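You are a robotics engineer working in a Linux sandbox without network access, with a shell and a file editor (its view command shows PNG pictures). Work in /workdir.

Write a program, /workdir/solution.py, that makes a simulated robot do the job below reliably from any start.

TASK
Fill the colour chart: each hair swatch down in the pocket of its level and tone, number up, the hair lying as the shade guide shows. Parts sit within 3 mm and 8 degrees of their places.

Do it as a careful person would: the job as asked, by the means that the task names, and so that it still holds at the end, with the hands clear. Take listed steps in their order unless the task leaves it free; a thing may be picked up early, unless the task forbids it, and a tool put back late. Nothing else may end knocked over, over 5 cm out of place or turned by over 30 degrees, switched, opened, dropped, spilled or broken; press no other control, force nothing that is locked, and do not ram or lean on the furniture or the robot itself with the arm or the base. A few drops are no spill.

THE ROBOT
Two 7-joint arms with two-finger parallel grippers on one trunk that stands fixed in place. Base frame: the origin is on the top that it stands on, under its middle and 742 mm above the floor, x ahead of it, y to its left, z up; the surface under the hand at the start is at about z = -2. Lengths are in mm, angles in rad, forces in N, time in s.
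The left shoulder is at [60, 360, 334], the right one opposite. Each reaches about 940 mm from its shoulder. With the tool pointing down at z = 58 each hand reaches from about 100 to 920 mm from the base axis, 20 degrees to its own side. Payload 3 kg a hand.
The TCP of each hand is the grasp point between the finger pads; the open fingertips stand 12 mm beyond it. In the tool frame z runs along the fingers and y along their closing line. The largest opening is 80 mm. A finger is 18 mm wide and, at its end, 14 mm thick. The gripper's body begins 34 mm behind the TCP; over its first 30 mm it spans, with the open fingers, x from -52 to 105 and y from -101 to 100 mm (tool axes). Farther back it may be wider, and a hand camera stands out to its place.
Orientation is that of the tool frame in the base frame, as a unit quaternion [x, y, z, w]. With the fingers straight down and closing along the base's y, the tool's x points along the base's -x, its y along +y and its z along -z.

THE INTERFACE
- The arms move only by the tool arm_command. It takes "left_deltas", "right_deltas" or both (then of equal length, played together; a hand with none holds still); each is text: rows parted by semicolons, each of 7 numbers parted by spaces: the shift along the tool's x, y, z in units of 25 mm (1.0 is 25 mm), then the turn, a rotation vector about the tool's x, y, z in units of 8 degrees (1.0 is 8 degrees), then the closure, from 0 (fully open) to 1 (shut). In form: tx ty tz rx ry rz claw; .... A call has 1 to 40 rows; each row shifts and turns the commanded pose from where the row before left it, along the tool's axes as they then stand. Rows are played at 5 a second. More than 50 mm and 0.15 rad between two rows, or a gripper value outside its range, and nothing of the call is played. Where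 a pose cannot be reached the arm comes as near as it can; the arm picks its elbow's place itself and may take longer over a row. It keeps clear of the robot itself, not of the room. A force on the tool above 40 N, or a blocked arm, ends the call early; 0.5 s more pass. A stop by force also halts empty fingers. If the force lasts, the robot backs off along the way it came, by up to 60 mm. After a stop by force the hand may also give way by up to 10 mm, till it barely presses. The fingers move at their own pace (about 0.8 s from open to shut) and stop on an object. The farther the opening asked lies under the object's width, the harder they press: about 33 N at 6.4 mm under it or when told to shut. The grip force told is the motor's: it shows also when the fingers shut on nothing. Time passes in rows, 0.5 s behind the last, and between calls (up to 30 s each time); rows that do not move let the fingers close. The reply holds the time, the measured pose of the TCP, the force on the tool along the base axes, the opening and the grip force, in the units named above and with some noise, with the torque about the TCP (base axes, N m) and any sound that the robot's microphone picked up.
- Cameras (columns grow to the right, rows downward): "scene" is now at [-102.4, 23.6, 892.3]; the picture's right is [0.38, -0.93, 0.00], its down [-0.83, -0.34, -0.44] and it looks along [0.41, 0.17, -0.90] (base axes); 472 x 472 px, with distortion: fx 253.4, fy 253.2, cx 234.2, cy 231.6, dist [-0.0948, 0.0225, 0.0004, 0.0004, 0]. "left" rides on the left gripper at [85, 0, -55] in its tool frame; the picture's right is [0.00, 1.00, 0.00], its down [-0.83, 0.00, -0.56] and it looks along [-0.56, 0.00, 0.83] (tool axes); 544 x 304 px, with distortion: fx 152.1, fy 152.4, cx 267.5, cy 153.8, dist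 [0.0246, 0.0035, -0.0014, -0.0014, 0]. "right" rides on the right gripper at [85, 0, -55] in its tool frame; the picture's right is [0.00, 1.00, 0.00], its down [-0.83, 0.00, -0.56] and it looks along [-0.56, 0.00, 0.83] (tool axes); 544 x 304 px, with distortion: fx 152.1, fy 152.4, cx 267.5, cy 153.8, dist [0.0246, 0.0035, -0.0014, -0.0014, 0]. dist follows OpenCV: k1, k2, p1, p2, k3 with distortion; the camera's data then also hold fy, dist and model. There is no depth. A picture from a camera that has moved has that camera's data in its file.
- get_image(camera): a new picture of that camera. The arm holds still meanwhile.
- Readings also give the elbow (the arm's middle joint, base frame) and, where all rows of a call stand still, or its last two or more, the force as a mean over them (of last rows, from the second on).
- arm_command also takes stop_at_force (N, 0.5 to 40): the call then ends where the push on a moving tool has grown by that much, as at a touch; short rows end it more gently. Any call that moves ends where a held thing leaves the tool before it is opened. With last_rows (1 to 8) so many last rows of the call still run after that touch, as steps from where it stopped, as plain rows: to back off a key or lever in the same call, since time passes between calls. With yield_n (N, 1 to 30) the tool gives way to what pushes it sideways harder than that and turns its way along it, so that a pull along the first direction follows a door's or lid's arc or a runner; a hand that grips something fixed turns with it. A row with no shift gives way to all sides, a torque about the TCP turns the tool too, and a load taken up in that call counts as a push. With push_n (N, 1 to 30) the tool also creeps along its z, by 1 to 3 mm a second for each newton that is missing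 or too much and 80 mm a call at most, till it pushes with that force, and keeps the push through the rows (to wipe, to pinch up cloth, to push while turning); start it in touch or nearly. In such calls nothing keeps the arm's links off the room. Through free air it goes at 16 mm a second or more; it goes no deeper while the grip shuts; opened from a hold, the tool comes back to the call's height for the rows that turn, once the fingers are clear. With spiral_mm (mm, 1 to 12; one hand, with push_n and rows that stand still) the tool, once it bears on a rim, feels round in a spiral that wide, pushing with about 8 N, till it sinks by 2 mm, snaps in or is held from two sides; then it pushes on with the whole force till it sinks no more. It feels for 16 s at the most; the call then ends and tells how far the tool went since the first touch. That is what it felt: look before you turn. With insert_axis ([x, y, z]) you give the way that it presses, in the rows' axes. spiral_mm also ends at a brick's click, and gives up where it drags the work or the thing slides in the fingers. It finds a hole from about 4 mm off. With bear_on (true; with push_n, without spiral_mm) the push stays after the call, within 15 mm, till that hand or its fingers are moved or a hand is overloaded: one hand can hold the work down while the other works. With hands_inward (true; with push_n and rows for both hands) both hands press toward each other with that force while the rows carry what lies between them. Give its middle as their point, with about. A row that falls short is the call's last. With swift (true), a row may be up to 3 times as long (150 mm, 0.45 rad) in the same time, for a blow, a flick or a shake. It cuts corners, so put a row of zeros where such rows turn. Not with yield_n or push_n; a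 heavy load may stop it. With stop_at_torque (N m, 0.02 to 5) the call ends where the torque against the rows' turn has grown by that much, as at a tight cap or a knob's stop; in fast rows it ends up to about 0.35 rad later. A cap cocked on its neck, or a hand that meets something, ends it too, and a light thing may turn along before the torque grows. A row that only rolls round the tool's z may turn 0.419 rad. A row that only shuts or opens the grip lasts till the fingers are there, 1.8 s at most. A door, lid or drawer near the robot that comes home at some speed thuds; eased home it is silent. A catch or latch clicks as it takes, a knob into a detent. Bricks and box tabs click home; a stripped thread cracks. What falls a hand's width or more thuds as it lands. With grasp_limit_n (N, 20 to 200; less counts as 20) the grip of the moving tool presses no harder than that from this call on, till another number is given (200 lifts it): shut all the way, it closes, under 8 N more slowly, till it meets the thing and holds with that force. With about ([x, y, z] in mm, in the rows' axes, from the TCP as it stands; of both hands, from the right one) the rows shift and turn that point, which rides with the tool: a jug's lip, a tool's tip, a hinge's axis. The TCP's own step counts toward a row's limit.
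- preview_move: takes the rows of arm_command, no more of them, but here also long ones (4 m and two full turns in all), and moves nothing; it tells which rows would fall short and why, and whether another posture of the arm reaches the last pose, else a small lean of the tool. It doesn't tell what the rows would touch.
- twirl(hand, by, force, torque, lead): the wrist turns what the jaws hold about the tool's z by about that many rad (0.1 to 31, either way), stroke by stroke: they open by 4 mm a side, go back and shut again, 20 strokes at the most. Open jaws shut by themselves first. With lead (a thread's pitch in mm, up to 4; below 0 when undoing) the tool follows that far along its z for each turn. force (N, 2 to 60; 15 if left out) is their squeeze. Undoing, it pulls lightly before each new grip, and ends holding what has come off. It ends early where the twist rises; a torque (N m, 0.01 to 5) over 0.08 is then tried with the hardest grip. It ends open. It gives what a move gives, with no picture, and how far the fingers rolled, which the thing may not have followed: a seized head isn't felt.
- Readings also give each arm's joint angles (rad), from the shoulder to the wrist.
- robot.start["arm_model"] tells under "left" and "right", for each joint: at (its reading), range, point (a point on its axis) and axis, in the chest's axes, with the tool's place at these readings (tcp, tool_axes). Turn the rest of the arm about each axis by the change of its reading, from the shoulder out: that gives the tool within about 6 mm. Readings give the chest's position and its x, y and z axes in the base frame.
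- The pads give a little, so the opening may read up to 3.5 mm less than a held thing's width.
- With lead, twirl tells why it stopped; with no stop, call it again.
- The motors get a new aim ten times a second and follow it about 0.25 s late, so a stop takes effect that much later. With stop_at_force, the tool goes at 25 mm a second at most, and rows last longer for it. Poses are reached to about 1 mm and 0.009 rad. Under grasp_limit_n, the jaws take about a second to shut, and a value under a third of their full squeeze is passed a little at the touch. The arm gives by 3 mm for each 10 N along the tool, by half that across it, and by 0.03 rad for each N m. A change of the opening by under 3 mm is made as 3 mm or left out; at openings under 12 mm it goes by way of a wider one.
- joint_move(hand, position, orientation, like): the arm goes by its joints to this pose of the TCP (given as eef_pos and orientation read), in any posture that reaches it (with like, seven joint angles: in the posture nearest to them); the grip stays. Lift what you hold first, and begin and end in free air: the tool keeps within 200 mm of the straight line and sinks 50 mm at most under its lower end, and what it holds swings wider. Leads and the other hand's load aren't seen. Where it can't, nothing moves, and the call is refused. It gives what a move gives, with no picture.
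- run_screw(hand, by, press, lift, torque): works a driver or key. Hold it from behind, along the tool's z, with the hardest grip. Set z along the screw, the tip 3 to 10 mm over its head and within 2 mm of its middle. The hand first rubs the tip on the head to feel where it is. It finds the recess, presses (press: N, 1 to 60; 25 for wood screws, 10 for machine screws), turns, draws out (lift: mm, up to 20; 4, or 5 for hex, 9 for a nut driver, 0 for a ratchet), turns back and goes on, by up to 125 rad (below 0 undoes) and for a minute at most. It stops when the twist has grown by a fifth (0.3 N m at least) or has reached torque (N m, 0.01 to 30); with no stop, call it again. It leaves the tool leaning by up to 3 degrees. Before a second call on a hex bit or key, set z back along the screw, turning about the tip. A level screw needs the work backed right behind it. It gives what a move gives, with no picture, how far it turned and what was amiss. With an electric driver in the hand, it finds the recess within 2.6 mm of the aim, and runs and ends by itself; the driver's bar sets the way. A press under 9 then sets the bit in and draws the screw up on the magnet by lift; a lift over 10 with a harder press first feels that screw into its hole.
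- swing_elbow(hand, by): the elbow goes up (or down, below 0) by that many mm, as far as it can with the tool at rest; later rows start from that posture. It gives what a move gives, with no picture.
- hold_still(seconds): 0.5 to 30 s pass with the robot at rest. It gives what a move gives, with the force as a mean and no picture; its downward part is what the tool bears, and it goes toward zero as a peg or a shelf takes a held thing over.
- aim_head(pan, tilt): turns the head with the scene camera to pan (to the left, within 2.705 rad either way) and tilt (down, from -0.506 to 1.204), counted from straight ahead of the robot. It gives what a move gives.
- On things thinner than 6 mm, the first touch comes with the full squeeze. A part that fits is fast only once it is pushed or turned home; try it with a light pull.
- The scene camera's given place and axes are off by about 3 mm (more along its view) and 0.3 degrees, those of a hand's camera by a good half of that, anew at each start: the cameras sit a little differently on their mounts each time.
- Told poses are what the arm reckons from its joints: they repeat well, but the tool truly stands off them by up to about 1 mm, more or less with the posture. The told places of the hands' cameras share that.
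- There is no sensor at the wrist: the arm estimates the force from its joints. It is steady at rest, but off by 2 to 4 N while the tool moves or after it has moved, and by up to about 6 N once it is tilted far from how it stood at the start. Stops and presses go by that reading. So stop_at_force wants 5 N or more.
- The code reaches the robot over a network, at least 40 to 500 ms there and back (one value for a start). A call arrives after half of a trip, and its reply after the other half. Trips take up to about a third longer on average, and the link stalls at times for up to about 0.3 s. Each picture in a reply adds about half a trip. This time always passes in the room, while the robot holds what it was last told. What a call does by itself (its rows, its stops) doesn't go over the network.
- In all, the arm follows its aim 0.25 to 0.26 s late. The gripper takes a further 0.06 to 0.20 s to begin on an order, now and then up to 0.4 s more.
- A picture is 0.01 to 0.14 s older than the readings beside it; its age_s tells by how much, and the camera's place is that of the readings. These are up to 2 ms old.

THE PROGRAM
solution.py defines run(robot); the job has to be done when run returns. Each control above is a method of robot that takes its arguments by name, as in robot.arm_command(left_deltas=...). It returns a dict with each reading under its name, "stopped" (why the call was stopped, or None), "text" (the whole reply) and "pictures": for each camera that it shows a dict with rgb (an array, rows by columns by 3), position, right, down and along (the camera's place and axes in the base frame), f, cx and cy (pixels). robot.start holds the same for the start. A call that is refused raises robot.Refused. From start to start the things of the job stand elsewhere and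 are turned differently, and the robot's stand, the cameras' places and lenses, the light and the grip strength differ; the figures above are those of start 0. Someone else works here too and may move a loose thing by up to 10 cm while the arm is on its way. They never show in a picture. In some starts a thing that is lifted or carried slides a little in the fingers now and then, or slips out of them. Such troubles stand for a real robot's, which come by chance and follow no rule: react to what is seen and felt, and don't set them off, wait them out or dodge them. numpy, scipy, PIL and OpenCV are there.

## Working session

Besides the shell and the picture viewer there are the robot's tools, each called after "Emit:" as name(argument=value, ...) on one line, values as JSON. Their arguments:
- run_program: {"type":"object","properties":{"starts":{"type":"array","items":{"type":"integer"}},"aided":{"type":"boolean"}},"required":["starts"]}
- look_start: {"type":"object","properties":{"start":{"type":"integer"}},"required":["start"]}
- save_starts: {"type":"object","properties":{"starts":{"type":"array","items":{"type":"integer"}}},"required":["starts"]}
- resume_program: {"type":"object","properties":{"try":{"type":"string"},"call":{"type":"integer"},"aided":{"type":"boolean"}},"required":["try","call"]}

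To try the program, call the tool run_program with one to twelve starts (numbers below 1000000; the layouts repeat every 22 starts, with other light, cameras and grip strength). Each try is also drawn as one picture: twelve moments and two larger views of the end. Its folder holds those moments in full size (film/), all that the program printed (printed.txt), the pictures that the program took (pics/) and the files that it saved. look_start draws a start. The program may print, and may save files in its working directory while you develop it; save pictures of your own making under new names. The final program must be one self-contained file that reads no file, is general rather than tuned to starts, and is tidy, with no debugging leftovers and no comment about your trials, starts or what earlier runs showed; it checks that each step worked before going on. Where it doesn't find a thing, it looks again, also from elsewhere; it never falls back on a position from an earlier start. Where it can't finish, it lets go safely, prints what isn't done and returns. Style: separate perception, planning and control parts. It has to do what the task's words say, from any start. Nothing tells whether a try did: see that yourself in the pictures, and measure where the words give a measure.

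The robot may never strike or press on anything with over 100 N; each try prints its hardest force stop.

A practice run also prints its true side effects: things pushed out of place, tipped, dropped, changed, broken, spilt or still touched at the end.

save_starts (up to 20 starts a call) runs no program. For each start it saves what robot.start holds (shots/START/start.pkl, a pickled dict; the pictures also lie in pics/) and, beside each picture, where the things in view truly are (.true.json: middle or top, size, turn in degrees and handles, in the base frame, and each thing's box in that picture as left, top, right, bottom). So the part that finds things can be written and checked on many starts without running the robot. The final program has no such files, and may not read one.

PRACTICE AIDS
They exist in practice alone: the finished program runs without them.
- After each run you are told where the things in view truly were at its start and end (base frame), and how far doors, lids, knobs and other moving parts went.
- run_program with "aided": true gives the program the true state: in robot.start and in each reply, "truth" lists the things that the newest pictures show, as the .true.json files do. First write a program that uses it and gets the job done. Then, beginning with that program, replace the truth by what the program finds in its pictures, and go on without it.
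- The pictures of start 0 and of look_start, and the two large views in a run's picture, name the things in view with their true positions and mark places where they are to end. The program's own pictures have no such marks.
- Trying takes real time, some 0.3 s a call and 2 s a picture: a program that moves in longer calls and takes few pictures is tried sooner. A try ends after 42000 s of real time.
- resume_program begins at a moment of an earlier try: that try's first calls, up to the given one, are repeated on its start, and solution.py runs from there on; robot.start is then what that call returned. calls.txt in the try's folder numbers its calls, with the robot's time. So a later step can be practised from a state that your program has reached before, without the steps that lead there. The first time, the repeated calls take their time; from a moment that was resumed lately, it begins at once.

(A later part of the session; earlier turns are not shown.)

```bash
cd /workdir; ls; ls dev dev/src runs; wc -l dev/src/*
```

```text
dev
pics
runs
shots
solution.py
start0
tmp
dev:
ba.py
build.sh
common.py
dbg.py
ex1.py
ex2.py
ex3.py
ex4.py
ex5.py
ex6.py
exlib.py
glyphdata.pkl
glyphfit.py
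logs.py
meas.py
mont.py
padfit.py
scenes.pkl
setup.py
sol.py
src
t_hand.py
t_plan.py
t_scene.py
tmp1.py
tmp2.py

dev/src:
a_geometry.py
b_perception.py
c_planning.py
d_control.py
e_job.py

runs:
002_start0
004_start4
005_start4
006_start4
007_start4
008_start15
009_start4
010_start4
011_start2
011_start25
011_start38
011_start4
  174 dev/src/a_geometry.py
  536 dev/src/b_perception.py
  497 dev/src/c_planning.py
  118 dev/src/d_control.py
  244 dev/src/e_job.py
 1569 total
```

```bash
cd /workdir/dev; cat src/a_geometry.py; cat src/b_perception.py | head -420
```

```text
"""Fill the colour chart: every hair swatch into the pocket of its level and tone.

Parts of this file: geometry, perception, planning, control and the job itself.
Poses are 4 x 4 matrices in the base frame; lengths are in mm and angles in rad.
Chart, guide and swatch frames have x to the right of their print, y away from
the reader and z up. A swatch's origin is under the middle of its block, and its
hair points along -y.
"""
import collections
import contextlib
import functools
import itertools
from dataclasses import dataclass, field

import cv2
import numpy as np
from scipy import ndimage
from scipy.optimize import least_squares, linear_sum_assignment
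from scipy.sparse.csgraph import dijkstra
from scipy.spatial.transform import Rotation

# ----------------------------------------------------------------------------
# Geometry
# ----------------------------------------------------------------------------

HANDS = ("left", "right")
LEVELS = ("4", "6", "8", "10")
TONES = (".1", ".3", ".4", ".6")
SHADES = tuple(level + tone for tone in TONES for level in LEVELS)

BLOCK_WIDTH, BLOCK_DEPTH, BLOCK_HEIGHT = 20.0, 16.0, 18.0
SWATCH_LENGTH = 56.0
BLOCK_BOX = ((-10, -8, 0), (10, 8, BLOCK_HEIGHT))
HAIR_BOX = ((-12.5, -48, 3), (12.5, -8, 14))

BOARD_HEIGHT, RIM_HEIGHT = 10.0, 5.0
COLUMN_X = 46.0 * np.array([-1.5, -0.5, 0.5, 1.5])
ROW_Y = 69.0 * np.array([1.5, 0.5, -0.5, -1.5])
BOARD_BOX = ((-148.5, -181, 0), (104, 122.5, BOARD_HEIGHT))
TABS_BOX = ((-167, -26, 0), (122, -4, 5))

GUIDE_WIDTH, GUIDE_DEPTH, GUIDE_HEIGHT = 420.0, 193.0, 265.0
GUIDE_BOX = ((-GUIDE_WIDTH / 2, 0, 0), (GUIDE_WIDTH / 2, GUIDE_DEPTH, GUIDE_HEIGHT))

FINGERTIP = 12.4
FULL_OPENING = 80.0
CAMERA_PLACE = (85.0, 0.0, -55.0)
ARM_PLATES = (((-110, 255, -15), (165, 465, 0)), ((-110, -465, -15), (165, -255, 0)))
POST_FOOT_BOX = ((-55, -55, 0), (55, 55, 55))
POST_PLATE = ((-120, -28, 87), (87, 28, 105))

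UP = np.array([0.0, 0.0, 1.0])


def other_hand(hand):
    return HANDS[1 - HANDS.index(hand)]


def pose_of(position=(0, 0, 0), turn=(0, 0, 0)):
    """Pose from a position and a rotation vector; both may be stacks."""
    position, turn = np.broadcast_arrays(np.asarray(position, float), np.asarray(turn, float))
    stack = position.shape[:-1]
    pose = np.zeros(stack + (4, 4))
    pose[..., :3, :3] = Rotation.from_rotvec(turn.reshape(-1, 3).copy()).as_matrix().reshape(stack + (3, 3))
    pose[..., :3, 3] = position
    pose[..., 3, 3] = 1
    return pose


def shift(x=0.0, y=0.0, z=0.0):
    return pose_of((x, y, z))


def level_pose(x, y, z, yaw):
    x, y, z, yaw = np.broadcast_arrays(x, y, z, yaw)
    return pose_of(np.stack([x, y, z], -1), yaw[..., None] * UP)


def moved(pose, by):
    """The pose shifted along the base axes."""
    return pose_of(by) @ pose


def inverse(pose):
    return np.linalg.inv(pose)


def place_of(pose):
    return pose[..., :3, 3]


def yaw_of(pose):
    return np.arctan2(pose[1, 0] - pose[0, 1], pose[0, 0] + pose[1, 1])


def tilt_of(pose):
    return np.arccos(np.clip(pose[..., 2, 2], -1, 1))


def transform(pose, points):
    """Points (n, 3) of a frame, or of a stack of frames, in the frame above."""
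    return np.asarray(points, float) @ np.swapaxes(pose[..., :3, :3], -1, -2) + pose[..., None, :3, 3]


def turn_between(a, b):
    """Rotation vector, in a's axes, that turns pose a into pose b."""
    return Rotation.from_matrix(a[:3, :3].T @ b[:3, :3]).as_rotvec()


def straight_line(start, goal, step):
    """Evenly spaced poses after the start, up to the goal."""
    way, turn = place_of(goal) - place_of(start), turn_between(start, goal)
    shares = np.linspace(0, 1, int(max(length(way) / step, length(turn) / 0.1)) + 2)[1:, None]
    return moved(start @ pose_of(turn=shares * turn), shares * way)


def length(vectors):
    return np.linalg.norm(vectors, axis=-1)


def unit(vectors):
    return vectors / (length(vectors)[..., None] + 1e-9)


def wrapped(angle):
    return (angle + np.pi) % (2 * np.pi) - np.pi


def grid(*axes):
    """All combinations of the given values, one to a row."""
    return np.stack(np.meshgrid(*axes, indexing="ij"), -1).reshape(-1, len(axes)).astype(float)


def span(reach, step):
    """Values from -reach to reach that include zero."""
    return step * np.arange(-int(reach / step + 1e-6), int(reach / step + 1e-6) + 1)


def corners(box, margin=0.0):
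    return grid(*zip(np.subtract(box[0], margin), np.add(box[1], margin)))


def box_distance(points, box):
    """Signed distance of points from an axis-parallel box."""
    beyond = np.maximum(np.subtract(box[0], points), np.subtract(points, box[1]))
    return length(np.maximum(beyond, 0)) + np.minimum(beyond.max(-1), 0)


@dataclass
class Chart:
    """The chart's pose (origin on the table, under the pockets' middle) and its headings."""

    pose: np.ndarray
    levels: tuple = LEVELS
    tones: tuple = TONES

    @property
    def table(self):
        return self.pose[2, 3]

    def seat(self, shade):
        """Where a swatch belongs, in the chart's frame."""
        level, tone = shade[:-2], shade[-2:]
        return shift(COLUMN_X[self.levels.index(level)], ROW_Y[self.tones.index(tone)], BOARD_HEIGHT)

    def pocket(self, shade):
        return self.pose @ self.seat(shade)

    def floor(self, points):
        """Height of the board or the table under each point."""
        local = transform(inverse(self.pose), points) * (1, 1, 0)
        return self.table + BOARD_HEIGHT * (box_distance(local + UP, BOARD_BOX) < 0)


# ----------------------------------------------------------------------------
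# Perception
# ----------------------------------------------------------------------------

# Bold digits in thousandths of the font size: lines (x0, y0, x1, y1, pen) and
# elliptic arcs (x, y, x radius, y radius, from degrees, to degrees, pen).
GLYPHS = {
    "0": [(278, 402, 173, 243, 0, 180, 60), (278, 286, 173, 243, 180, 360, 60), (110, 286, 110, 402, 74), (446, 286, 446, 402, 74)],
    "1": [(122, 52, 467, 52, 68), (301, 60, 301, 635, 71), (264, 638, 111, 537, 42)],
    "3": [(271, 505, 165, 140, -89, 164, 58), (274, 189, 179, 145, -165, 94, 62)],
    "4": [(392, 47, 392, 637, 66), (339, 646, 60, 226, 28), (78, 192, 490, 192, 69)],
    "6": [(289, 217, 172, 174, 0, 360, 61), (296, 358, 197, 288, 47, 211, 58)],
    "8": [(278, 513, 164, 143, 0, 360, 53), (278, 199, 182, 160, 0, 360, 54)],
    ".": [(139, 58, 139, 91, 85)],
}
NIB, DIGIT_HEIGHT, DIGIT_ADVANCE = (21, 45), 688, 556
TEXEL = 0.25
SWATCH_TEXT_WIDTH = 17.6
PAD_OUTLINE = (8.9, 9.0, -4.8, 10.3)
GUIDE_LIP = 10.0
LEGIBLE = 0.9
SURE = 0.5


class View:
    """A picture together with the camera that took it."""

    def __init__(self, picture, mount=(0, 0, 0), blur=0.9):
        axes = np.column_stack([picture["right"], picture["down"], picture["along"]])
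        self.pose = pose_of(picture["position"], Rotation.from_matrix(axes).as_rotvec()) @ pose_of(mount)
        self.focal = np.array([picture["f"], picture.get("fy", picture["f"])])
        self.centre = np.array([picture["cx"], picture["cy"]])
        self.distortion = picture.get("dist", np.zeros(5))
        self.blur = blur
        self.rgb = np.asarray(picture["rgb"], np.float32)
        self.grey = self.rgb.mean(2)
        red, green, blue = cv2.split(cv2.GaussianBlur(self.rgb, (0, 0), 0.7))
        self.teal = 2 * (green - red) / (red + green + blue + 30)
        self.open = np.ones(self.grey.shape, np.uint8)

    def project(self, points):
        local = (points - place_of(self.pose)) @ self.pose[:3, :3]
        depth = np.maximum(local[..., 2], 1e-3)
        x, y = np.clip(local[..., 0] / depth, -4, 4), np.clip(local[..., 1] / depth, -4, 4)
        k1, k2, p1, p2, k3 = self.distortion
        r2 = x * x + y * y
        gain = 1 + r2 * (k1 + r2 * (k2 + r2 * k3))
        bent = [x * gain + 2 * p1 * x * y + p2 * (r2 + 2 * x * x), y * gain + 2 * p2 * x * y + p1 * (r2 + 2 * y * y)]
        return np.stack(bent, -1) * self.focal + self.centre

    def sample(self, image, points):
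        return pixel_values(image, self.project(points))

    def sees(self, points):
        pixels = self.project(points)
        return ndimage.map_coordinates(self.open, [pixels[..., 1], pixels[..., 0]], order=0) > 0

    def hide(self, points):
        """Leave out what lies behind the convex body with these corners."""
        cv2.fillConvexPoly(self.open, cv2.convexHull(np.round(self.project(points)).astype(np.int32)), 0)

    def hide_gripper(self, tool, opening):
        for side in (-1, 1):
            tip = grid((-11, 11), side * (opening / 2 + np.array([0, 16])), (-7, 13))
            root = grid((-12, 12), side * (opening / 2 + np.array([0, 29])), (-36, -20))
            self.hide(transform(tool, np.vstack([tip, root])))
        for y in span(100, 20):
            self.hide(transform(tool, grid((-22, 24), (y - 11, y + 11), (-60, -32))))

    def hide_balls(self, balls):
        directions = unit(grid(*[(-1, 0, 1)] * 3))
        for *centre, radius in balls[transform(inverse(self.pose), balls[:, :3])[:, 2] > 150]:
            self.hide(centre + radius * directions)

    def stretch(self, pose):
        """Pixels per mm along the x and y of a frame, as the columns of a matrix."""
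        pixels = self.project(transform(pose, [(0, 0, 0), (1, 0, 0), (0, 1, 0)]))
        return (pixels[1:] - pixels[0]).T

    def sharpness(self, pose):
        """Resolved points per mm in the plane of a frame, in its worse direction."""
        return np.linalg.svd(self.stretch(pose), compute_uv=False)[-1] / self.blur


def pixel_values(image, pixels):
    return ndimage.map_coordinates(image, [pixels[..., 1], pixels[..., 0]], float, order=1, mode="nearest")


def texel_axes(size):
    return np.meshgrid(span(size[0] / 2, TEXEL), span(size[1] / 2, TEXEL), indexing="ij")


def draw_rectangle(size, width, depth):
    x, y = texel_axes(size)
    return np.clip((width / 2 - abs(x)) / TEXEL + 0.5, 0, 1) * np.clip((depth / 2 - abs(y)) / TEXEL + 0.5, 0, 1)


def text_advance(text):
    return DIGIT_ADVANCE * (len(text) - text.count(".") / 2)


def draw_text(size, text, font_size):
    """Share of ink in each texel of a patch with the text in its middle."""
    ink = np.zeros((DIGIT_HEIGHT + 200, int(text_advance(text)) + 200), np.uint8)
    for index, letter in enumerate(text):
        left = 100 + int(text_advance(text[:index]))
        for x, y, *rest, pen in GLYPHS[letter]:
            if len(rest) == 2:
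                cv2.line(ink, (left + x, 100 + y), (left + rest[0], 100 + rest[1]), 1, pen)
            else:
                cv2.ellipse(ink, (left + x, 100 + y), rest[:2], 0, rest[2], rest[3], 1, pen)
    scale = 1000 / font_size
    smooth = cv2.blur(cv2.dilate(ink, np.ones(NIB, np.uint8)).astype(np.float32), (int(TEXEL * scale) | 1,) * 2)
    return pixel_values(smooth, np.stack(texel_axes(size), -1) * scale + np.array(ink.shape[::-1]) / 2)


class Pattern:
    """A flat patch that shows one of several known images."""

    def __init__(self, images, window, step, shadows=False):
        self.images = np.asarray(images, np.float32)
        self.points = grid(span(window[0] / 2, step), span(window[1] / 2, step), [0])
        middle = np.array(self.images.shape[1:]) // 2
        self.texels = tuple((np.round(self.points[:, :2] / TEXEL).astype(int) + middle).T)
        self.shading = np.linalg.qr(np.hstack([self.points + UP] + shadows * [self.points[:, :1] ** 2]))[0]

    def normalised(self, values):
        """Values without their brightness, contrast and even shading."""
        return unit(values - values @ self.shading @ self.shading.T)

    def expected(self, view, pose):
        """The images as that camera would blur them."""
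        pixels = grid(span(4, TEXEL), span(4, TEXEL)) @ view.stretch(pose).T
        kernel = np.exp(-0.5 * (length(pixels) / view.blur) ** 2).reshape(len(span(4, TEXEL)), -1)
        blurred = [cv2.filter2D(image, -1, kernel / kernel.sum()) for image in self.images]
        return self.normalised(np.array([image[self.texels] for image in blurred]))

    def seen(self, view, poses):
        return self.normalised(view.sample(view.grey, transform(poses, self.points)))

    def match(self, view, poses):
        """Correlation with each image, for one pose or for a stack of nearby poses."""
        typical = poses if poses.ndim == 2 else poses[len(poses) // 2]
        return self.seen(view, poses) @ self.expected(view, typical).T

    def in_sight(self, view, pose, share=0.99):
        facing = unit(place_of(view.pose) - place_of(pose)) @ pose[:3, 2] > 0.15
        return facing and view.sees(transform(pose, self.points)).mean() >= share


def draw_swatch_top(shade, size=(30, 30)):
    ink = draw_text(size, shade, 1000 * SWATCH_TEXT_WIDTH / text_advance(shade))
    return 0.45 + 0.55 * draw_rectangle(size, BLOCK_WIDTH, BLOCK_DEPTH) - 0.9 * ink


NUMBER = Pattern([draw_swatch_top(shade) for shade in SHADES], (17, 11), 0.5, shadows=True)
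NUMBER_PLACE = shift(z=BLOCK_HEIGHT)
RIM = Pattern([draw_rectangle((44, 40), 28.4, 24.4) - draw_rectangle((44, 40), 21.6, 17.6)], (34, 30), 1)
RIM_PLACE = shift(z=RIM_HEIGHT - 0.4)
LEVEL_HEADING = Pattern([-draw_text((40, 30), level, 23) for level in LEVELS], (30, 18), 1)
LEVEL_PLACES = [shift(x - 0.5, -171, BOARD_HEIGHT) for x in COLUMN_X]
TONE_HEADING = Pattern([-draw_text((40, 36), tone, 30.5) for tone in TONES], (30, 26), 1)
TONE_PLACES = [shift(-121.1, y - 4.7, BOARD_HEIGHT) for y in ROW_Y]
RULE = Pattern([-draw_rectangle((20, 16), 30, 0.7)], (10, 6), 0.5)
RULE_PLACES = [shift(x, y - 54.85, BOARD_HEIGHT) for x in span(92, 46) for y in ROW_Y]


def refine(pose, spread, clues, prior=None):
    """Fit a thing's pose to clues (view, pattern, image index, place on the thing).

    spread tells how far it may be off the prior along and about its own axes.
    """
    spread = np.asarray(spread, float)
    free = np.flatnonzero(spread)
    prior = pose if prior is None else prior
    expected = [pattern.expected(view, pose @ place)[index] for view, pattern, index, place in clues]

    def posed(values):
        change = np.zeros(6)
        change[free] = values * spread[free]
        return prior @ pose_of(change[:3], change[3:])

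    def misfit(values):
        trial = posed(values)
        seen = [pattern.seen(view, trial @ place) for view, pattern, _, place in clues]
        return np.concatenate([a - b for a, b in zip(seen, expected)] + [0.02 * values])

    start = np.r_[place_of(inverse(prior) @ pose), turn_between(prior, pose)][free] / spread[free]
    return posed(least_squares(misfit, start + 1e-3, method="lm", xtol=1e-4, ftol=1e-6, max_nfev=200).x)


def climb(score, start, steps, halvings=4):
    """Pattern search for the best of a score that takes a stack of parameter rows."""
    best, steps = np.asarray(start, float), np.asarray(steps, float)
    around = grid(*[(0, -1, 1)] * len(best))
    for _ in range(80):
        trials = best + around * steps
        scores = score(trials)
        best = trials[scores.argmax()]
        if scores.argmax() == 0:
            steps, halvings = steps / 2, halvings - 1
            if halvings < 0:
                break
    return best, scores.max()


def find_camera_mount(views, tools):
    """How far a hand camera sits off its told place, from the edges of the open finger pads."""
    half, back, top, tip = PAD_OUTLINE
    share = np.linspace(0.25, 0.8, 8)[:, None]
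    edges, outward = [], []
    for side in (-1, 1):
        inner, outer = side * (FULL_OPENING / 2 + 1), side * (FULL_OPENING / 2 + back)
        line = np.array([(half, inner, tip), (half, outer, tip), (half, outer, top), (-half, outer, top), (-half, inner, top)])
        edges += [a + share * (b - a) for a, b in zip(line, line[1:])]
        outward += [(0, 0, 1), (0, side, 0), (0, side, 0), (-1.5, 0, 0)]
    edges, outward = np.array(edges), 0.6 * np.array(outward)[:, None]

    def contrast(mounts):
        steps = []
        for view, tool in zip(views, tools):
            offsets = (mounts @ view.pose[:3, :3].T)[:, None, None]
            light, dark = (view.sample(view.grey, transform(tool, edges + s * outward) - offsets) for s in (1, -1))
            steps.append(np.arcsinh((light - dark) / 10).mean((1, 2)))
        return np.mean(steps, 0)

    trials = grid(span(6, 0.6), span(6, 0.6), span(9, 1))
    return climb(contrast, trials[contrast(trials).argmax()], (0.3, 0.3, 0.5))[0]


def table_likeness(view):
    """Picture with 1 where the table's teal shows and 0 where something else does."""
    values = view.teal[(view.open > 0) & (view.grey > 30)]
    table = np.median(values[values > np.percentile(values, 97) - 0.1])
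    return np.clip((view.teal - table + 0.15) / 0.1, 0, 1)


def outline_samples(outline, gap, count=12):
    """Points just inside and just outside the edges of a flat counter-clockwise outline."""
    outline = np.asarray(outline, float)
    normal = unit(np.cross(outline[1] - outline[0], outline[2] - outline[1]))
    share = np.linspace(0.04, 0.96, count)[:, None]
    on = np.vstack([a + share * (b - a) for a, b in zip(outline, outline[1:])])
    inward = np.repeat(unit(np.cross(normal, np.diff(outline, axis=0))), count, 0)
    return on + gap * inward, on - gap * inward


def find_outline(view, outline, height, trials):
    """The level pose, near one of the trials (x, y, yaw), at which an outline stands out from the table."""
    table = table_likeness(view)

    def contrast(rows, gaps):
        poses = level_pose(rows[:, 0], rows[:, 1], height, rows[:, 2])
        scores = []
        for gap in gaps:
            inside, outside = (view.sample(table, transform(poses, p)) for p in outline_samples(outline, gap))
            scores.append((outside * (1 - inside) - inside).mean(1))
        return np.mean(scores, 0)

    rough = np.concatenate([contrast(part, [18]) for part in np.array_split(trials, 20)])
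    fine = functools.partial(contrast, gaps=(3, 7, 14))
    fits = [climb(fine, start, (6, 6, 0.03)) for start in trials[np.argsort(-rough)[:5]]]
    (x, y, yaw), score = max(fits, key=lambda fit: fit[1])
    return level_pose(x, y, height, yaw) if score > 0.3 else None


def find_chart_outline(view):
    """Rough pose of the chart, taken to face the robot."""
    (x0, y0, _), (x1, y1, z) = BOARD_BOX
    outline = [(x0, y0, z), (x1, y0, z), (x1, y1, z), (x0, y1, z), (x0, y0, z)]
    return find_outline(view, outline, -5.0, grid(np.arange(150, 750, 20), span(500, 20), span(1.5, 0.1) - np.pi / 2))


def find_guide(view, chart):
    """Pose of the shade guide's foot, from the lower part of its leaning face."""
    x, y, z = GUIDE_WIDTH / 2, GUIDE_DEPTH / 4, GUIDE_HEIGHT / 4
    outline = np.array([(-x, y, z), (-x, 0, 0), (0, 0, 0), (x, 0, 0), (x, y, z)]) + (0, GUIDE_LIP, 0)
    trials = grid(np.arange(200, 900, 20), span(600, 20), yaw_of(chart.pose) + span(0.8, 0.08))
    return find_outline(view, outline, chart.table, trials)


def guide_corners(guide, margin=0.0):
    section = [(-margin, 0), (GUIDE_DEPTH + margin, 0), (GUIDE_DEPTH, GUIDE_HEIGHT + margin)]
    return transform(guide, [(s * (GUIDE_WIDTH / 2 + margin), y, z) for s in (-1, 1) for y, z in section])


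def chart_clues(view, chart, filled=()):
    """The chart's marks in sight: headings, empty pockets and the numbers in filled ones."""
    marks = [(LEVEL_HEADING, LEVELS.index(level), place) for level, place in zip(chart.levels, LEVEL_PLACES)]
    marks += [(TONE_HEADING, TONES.index(tone), place) for tone, place in zip(chart.tones, TONE_PLACES)]
    for index, shade in enumerate(SHADES):
        seat = chart.seat(shade)
        marks.append((NUMBER, index, seat @ NUMBER_PLACE) if shade in filled else (RIM, 0, seat @ RIM_PLACE))
    return [(view, *mark) for mark in marks if mark[0].in_sight(view, chart.pose @ mark[2])]


def clue_scores(clues, poses):
    return np.array([pattern.match(view, poses @ place)[..., index] for view, pattern, index, place in clues])


def locate_chart(view, rough):
    """Exact pose of the chart from its pockets' rims, or None."""
    clues = [clue for clue in chart_clues(view, Chart(rough)) if clue[1] is RIM]
    if len(clues) < 6:
        return None

    def score(rows):
        return clue_scores(clues, rough @ level_pose(*rows.T)).mean(0)

    trials = grid(span(15, 2.5), span(15, 2.5), [0], span(0.03, 0.03))
    best, _ = climb(score, trials[score(trials).argmax()], (1.5, 1.5, 3, 0.01), 1)
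    pose = refine(rough @ level_pose(*best), (5, 5, 5, 0, 0, 0.05), clues)
    return pose if np.median(clue_scores(clues, pose)) > 0.6 else None


def read_headings(views, pose, pattern, places, names):
    """The order of the chart's levels or tones, or None where it can't be read."""
    scores = np.zeros((len(places), len(names)))
    near = pose_of(grid(span(2, 1), span(2, 1), [0]))
    for view, (row, place) in itertools.product(views, enumerate(places)):
        if pattern.in_sight(view, pose @ place):
            scores[row] = np.maximum(scores[row], pattern.match(view, pose @ place @ near).max(0))
    rows, order = linear_sum_assignment(-scores)
    return tuple(names[i] for i in order) if np.sort(scores[rows, order])[1] > 0.75 else None


def find_blur(view, chart):
    """The blur, in pixels, with which this camera shows the chart's headings."""
    clues = [clue for clue in chart_clues(view, chart) if clue[1] is not RIM]
    scores = {view.blur: 0.0}
    for view.blur in np.arange(0.5, 1.7, 0.1) if clues else ():
        scores[view.blur] = clue_scores(clues, chart.pose).mean()
    view.blur = max(scores, key=scores.get)
    return view.blur


def locate_pocket(view, chart, shade, filled):
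    """Pose of one pocket as this camera sees it, from the marks between it and the camera."""
    seat = chart.seat(shade)
    middle = (place_of(seat) + place_of(inverse(chart.pose) @ view.pose)) / 2
    clues = chart_clues(view, chart, filled)
    clues += [(view, RULE, 0, place) for place in RULE_PLACES if RULE.in_sight(view, chart.pose @ place)]
    clues = [clue for clue in clues if length((place_of(clue[3]) - middle)[:2]) < 105]
    if sum(clue[1] not in (NUMBER, RULE) for clue in clues) >= 2:
        clues = [clue for clue in clues if clue[1] is not NUMBER]
    pose = chart.pose
    for least in (-1, 0.7):
        clues = [clue for clue, score in zip(clues, clue_scores(clues, pose)) if score > least]
        if len(clues) < 2:
            return chart.pose @ seat
        pose = refine(pose, (1, 1, 1, 0, 0, 0.005), clues, chart.pose)
    return pose @ seat


@dataclass
class Reading:
    """A swatch's number as one picture shows it."""

    pose: np.ndarray
    scores: np.ndarray
    sharpness: float

    @property
    def shade(self):
        return SHADES[self.scores.argmax()]

    @property
    def evidence(self):
        """Log-likelihood of each shade against the best one."""
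        misfit = np.log(1.02 - self.scores)
        return min(self.sharpness, 2.0) ** 2 * (misfit.min() - misfit)


def number_clues(views, shade):
    return [(view, NUMBER, SHADES.index(shade), NUMBER_PLACE) for view in views]


def read_number(view, guess):
    """Read the number of a level block that lies near the guess, either way round."""
    steps = grid(span(2, 1), span(2, 1), [0], span(0.24, 0.12))
    trials = [guess @ level_pose(0, 0, 0, quarter * np.pi / 2) @ level_pose(*steps.T) for quarter in range(4)]
    rough = np.vstack([NUMBER.match(view, poses @ NUMBER_PLACE) for poses in trials])
    if rough.max() < 0.55:
        return None
    scores, fits = rough.max(0), {}
    for index in np.argsort(-scores)[:4]:
        start = np.vstack(trials)[rough[:, index].argmax()]
        pose = refine(start, (3, 3, 1, 0, 0, 0.2), number_clues([view], SHADES[index]))
        matches = NUMBER.match(view, pose @ NUMBER_PLACE)
        scores = np.maximum(scores, matches)
        fits[matches.max()] = pose
    pose = fits[max(fits)]
    if max(fits) < 0.88 or not NUMBER.in_sight(view, pose @ NUMBER_PLACE, 0.9):
        return None
    return Reading(pose, scores, view.sharpness(pose @ NUMBER_PLACE))


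def find_numbers(view, chart, around, reach):
    """Readings of all blocks that stand number up within reach of a point."""
    axis = span(reach + 15, 1.0)
    points = grid(around[0] + axis, around[1] + axis, [0]).reshape(len(axis), len(axis), 3)
    points[..., 2] = chart.floor(points) + BLOCK_HEIGHT
    top_view = view.sample(view.grey, points).astype(np.float32)
    block = ndimage.gaussian_filter(NUMBER.images.mean(0), 0.9 / TEXEL)
    yaws = np.arange(0, 180, 15)
    turned = [ndimage.rotate(block, yaw, reshape=False, order=1, mode="nearest")[8:-8:4, 8:-8:4] for yaw in yaws]
    matches = np.array([cv2.matchTemplate(top_view, image, cv2.TM_CCOEFF_NORMED) for image in turned])
    border = len(turned[0]) // 2
    points = points[border:-border, border:-border]
    best = matches.max(0) * view.sees(points)
    peaks = np.argwhere((best == ndimage.maximum_filter(best, 11)) & (best > 0.4))
    readings = []
    for i, j in sorted(peaks, key=lambda peak: -best[tuple(peak)])[:16]:
        guess = level_pose(*(points[i, j] - BLOCK_HEIGHT * UP), np.radians(yaws[matches[:, i, j].argmax()]))
        known = any(length(place_of(other.pose) - place_of(guess)) < 14 for other in readings)
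        if not known and view.sharpness(guess @ NUMBER_PLACE) > LEGIBLE:
            readings += filter(None, [read_number(view, guess)])
    return readings
```

```bash
cd /workdir/dev; sed -n 420,540p src/b_perception.py; cat src/d_control.py
```

```text
def find_held(view, tool, held, shade):
    """The held swatch's pose in the tool's frame, in case it has slid between the fingers."""
    view.hide(transform(tool @ held, np.vstack([corners(BLOCK_BOX, 2), corners(HAIR_BOX, 2)])))
    return held


def find_table_outline(view, height):
    """Convex outline (x, y) of the table top as far as it shows."""
    points = grid(np.arange(-400, 1300, 10), span(1100, 10), [height]).reshape(170, -1, 3)
    table = (view.sample(table_likeness(view), points) > 0.5) & view.sees(points)
    labels, _ = ndimage.label(ndimage.binary_opening(table, iterations=2))
    large = (np.bincount(labels.ravel())[labels] > 150) & (labels > 0)
    return cv2.convexHull(points[large][:, :2].astype(np.float32))[:, 0]


def inside_distance(outline, points):
    """How far points lie inside a convex counter-clockwise outline."""
    along = unit(np.roll(outline, -1, 0) - outline)
    inward = np.column_stack([-along[:, 1], along[:, 0]])
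    return (points[..., :2] @ inward.T - (outline * inward).sum(1)).min(-1)


def find_spots(view, outline, height):
    """Middles of the swatch-sized things on the table, in the parts of a view that aren't hidden."""
    step = 3.0
    x, y = (np.arange(low, high, step) for low, high in zip(outline.min(0), outline.max(0)))
    points = grid(x, y, [height + 10]).reshape(len(x), len(y), 3)
    things = (view.sample(table_likeness(view), points) < 0.6) & view.sees(points)
    labels, count = ndimage.label(ndimage.binary_opening(things & (inside_distance(outline, points) > 30)))
    spots = []
    for label in range(1, count + 1):
        blob = points[labels == label]
        if 200 < len(blob) * step ** 2 < 8000:
            spots.append(blob.mean(0) - 10 * UP)
    return spots


@dataclass(eq=False)
class Swatch:
    """What is known about one swatch."""

    pose: np.ndarray
    evidence: np.ndarray
    failures: collections.Counter = field(default_factory=collections.Counter)

    @property
    def shade(self):
        return SHADES[self.evidence.argmax()]

    @property
    def sure(self):
        return np.diff(np.sort(self.evidence))[-1] > SURE

    def lies_at(self, pose, distance, angle):
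        return length(place_of(self.pose) - place_of(pose)) < distance and length(turn_between(self.pose, pose)) < angle

    def covers(self, point):
        return length(transform(self.pose, [(0, -20, 0)])[0, :2] - point[:2]) < 32


class Scene:
    """All that has been seen so far."""

    def __init__(self, chart, guide, outline):
        self.chart, self.guide, self.outline = chart, guide, outline
        self.swatches = []

    def seated(self, swatch):
        return swatch.lies_at(self.chart.pocket(swatch.shade), 3.0, 0.12)

    def filled(self):
        return {swatch.shade for swatch in self.swatches if self.seated(swatch)}

    def loose(self):
        return [swatch for swatch in self.swatches if not self.seated(swatch)]

    def missing(self):
        return set(SHADES) - {swatch.shade for swatch in self.swatches}

    def note(self, view, around, reach):
        """Take in the numbers that a picture shows near a point; tells which swatches those are."""
        seen = []
        for reading in find_numbers(view, self.chart, around, reach):
            swatch = next((known for known in self.swatches if known.lies_at(reading.pose, 10, 0.5)), None)
            if swatch is None:
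                swatch = Swatch(reading.pose, np.zeros(len(SHADES)))
                self.swatches = [known for known in self.swatches if not known.lies_at(reading.pose, 14, 4)] + [swatch]
            swatch.pose = reading.pose
            swatch.evidence = swatch.evidence + reading.evidence
            seen.append(swatch)
        return seen

    def spots(self, view):
        """Places on the table where a picture shows something that may be a swatch."""
        view.hide(transform(self.chart.pose, corners(BOARD_BOX, 6)))
        view.hide(transform(self.chart.pose, corners(TABS_BOX, 6)))
        view.hide(guide_corners(self.guide, 4))
        view.hide(corners(POST_FOOT_BOX))
        view.hide(corners(POST_PLATE, 4))
        for plate in ARM_PLATES:
            view.hide(corners(plate, 4))
        return find_spots(view, self.outline, self.chart.table)

    def least_seen(self, views):
        """The place on the table, not far from the chart, of which these pictures show least."""
        points = transform(self.chart.pose, grid(span(660, 15), span(420, 15), [10])).reshape(len(span(660, 15)), -1, 3)
        free = (inside_distance(self.outline, points) > 30) & (self.chart.floor(points) == self.chart.table)
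        free &= box_distance(transform(inverse(self.guide), points), GUIDE_BOX) > 0
        for box in (POST_FOOT_BOX, *ARM_PLATES):
            free &= box_distance(points[..., :2], np.array(box)[:, :2]) > 0
        unseen = free * 0.1 ** np.sum([view.sees(points) for view in views], 0)
        likely = np.exp(-(length(points - place_of(self.chart.pose)) / 500) ** 4) * (points[..., 0] > 0)
        chance = ndimage.gaussian_filter(unseen * likely, 3) * unseen ** 0.1
        return points[np.unravel_index(chance.argmax(), chance.shape)]


# ----------------------------------------------------------------------------
# Control
# ----------------------------------------------------------------------------

MOST_ROWS = 40
TOUCH_FORCE = 8.0
SEATING_FORCE = 12.0
SEAT_TOLERANCE = 1.5


class Setback(Exception):
    """A step didn't turn out as it should."""


class Hand:
    """One arm with its gripper and its camera."""

    def __init__(self, robot, name, readings):
        self.robot, self.name, self.readings = robot, name, readings
        self.aim = self.tool
        self.opening = FULL_OPENING
        self.mount, self.blur = np.zeros(3), 0.8

    def reading(self, key):
        return np.array(self.readings[f"{self.name}_{key}"], float)

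    @property
    def tool(self):
        return pose_of(self.reading("eef_pos"), Rotation.from_quat(self.reading("orientation")).as_rotvec())

    @property
    def joints(self):
        return self.reading("joint angles")

    @property
    def width(self):
        return float(self.reading("gripper_width"))

    def look(self):
        view = View(self.robot.get_image(camera=self.name)["pictures"][self.name], self.mount, self.blur)
        view.hide_gripper(self.tool, self.width)
        return view

    def deltas(self, poses):
        rows = []
        for before, after in zip([self.aim, *poses], poses):
            row = (*place_of(inverse(before) @ after) / 25, *np.degrees(turn_between(before, after)) / 8, 1 - self.opening / FULL_OPENING)
            rows.append(" ".join(f"{value:.5f}" for value in row))
        return {f"{self.name}_deltas": "; ".join(rows)}

    def can_follow(self, poses):
        some = np.unique(np.linspace(0, len(poses) - 1, MOST_ROWS).round().astype(int))
        return "fall short" not in self.robot.preview_move(**self.deltas(poses[some]))["text"]

    def follow(self, poses, **options):
        """Move through the poses, one to a row; tells whether nothing stopped the arm."""
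        for first in range(0, len(poses), MOST_ROWS):
            part = poses[first:first + MOST_ROWS]
            self.readings.update(self.robot.arm_command(**self.deltas(part), **options))
            if self.readings["stopped"] or "out of reach" in self.readings["text"]:
                self.aim = self.tool
                return False
            self.aim = part[-1]
        return True

    def travel(self, poses):
        """Follow a route through free air, where the measured pose also tells of the commanded one."""
        arrived = self.follow(poses)
        error = place_of(self.tool) - place_of(self.aim)
        self.aim = moved(self.aim, 0.6 * error) @ pose_of(turn=0.3 * turn_between(self.aim, self.tool))
        return arrived

    def move(self, goal, step=5.0, force=TOUCH_FORCE):
        """Go in a straight line, but stop at a touch."""
        return self.follow(straight_line(self.aim, goal, step), stop_at_force=force)

    def descend(self, goal, last):
        """Come straight down on a pose, in short rows over the last mm; tells whether nothing was met."""
        above = moved(goal, last * UP)
        return self.follow(np.vstack([straight_line(self.aim, above, 5), straight_line(above, goal, 2.5)]), stop_at_force=TOUCH_FORCE)

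    def seat(self, goal):
        """Lower the held block into its pocket; tells whether it went all the way down."""
        above = moved(goal, (RIM_HEIGHT + 2) * UP)
        if not self.descend(above, 4):
            return False
        self.settle(above)
        self.move(moved(self.aim, (goal[2, 3] - 2.5 - self.tool[2, 3]) * UP), 1.6, SEATING_FORCE)
        if self.tool[2, 3] > goal[2, 3] + SEAT_TOLERANCE and self.holds(BLOCK_WIDTH):
            self.follow([self.aim] * 2, push_n=TOUCH_FORCE, spiral_mm=3, insert_axis=(-self.aim[2, :3]).tolist())
            self.aim = self.tool
        return self.tool[2, 3] < goal[2, 3] + SEAT_TOLERANCE and self.holds(BLOCK_WIDTH)

    def holds(self, width):
        return abs(self.width - width + 0.8) < 2

    def rise(self, height):
        return self.follow(straight_line(self.aim, moved(self.aim, height * UP), 12))

    def settle(self, goal):
        """Take out what is left between the measured pose and the goal."""
        for _ in range(3):
            error = place_of(goal) - place_of(self.tool)
            if length(error[:2]) < 0.35:
                break
            self.move(moved(self.aim, error))

    def grip(self, opening, limit=200):
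        self.opening = opening
        self.follow([self.aim], grasp_limit_n=limit)

    def take_posture(self, pose, joints):
        orientation = Rotation.from_matrix(pose[:3, :3]).as_quat()
        self.readings.update(self.robot.joint_move(
            hand=self.name, position=place_of(pose).tolist(), orientation=orientation.tolist(), like=joints.tolist()))
        self.aim = self.tool
```

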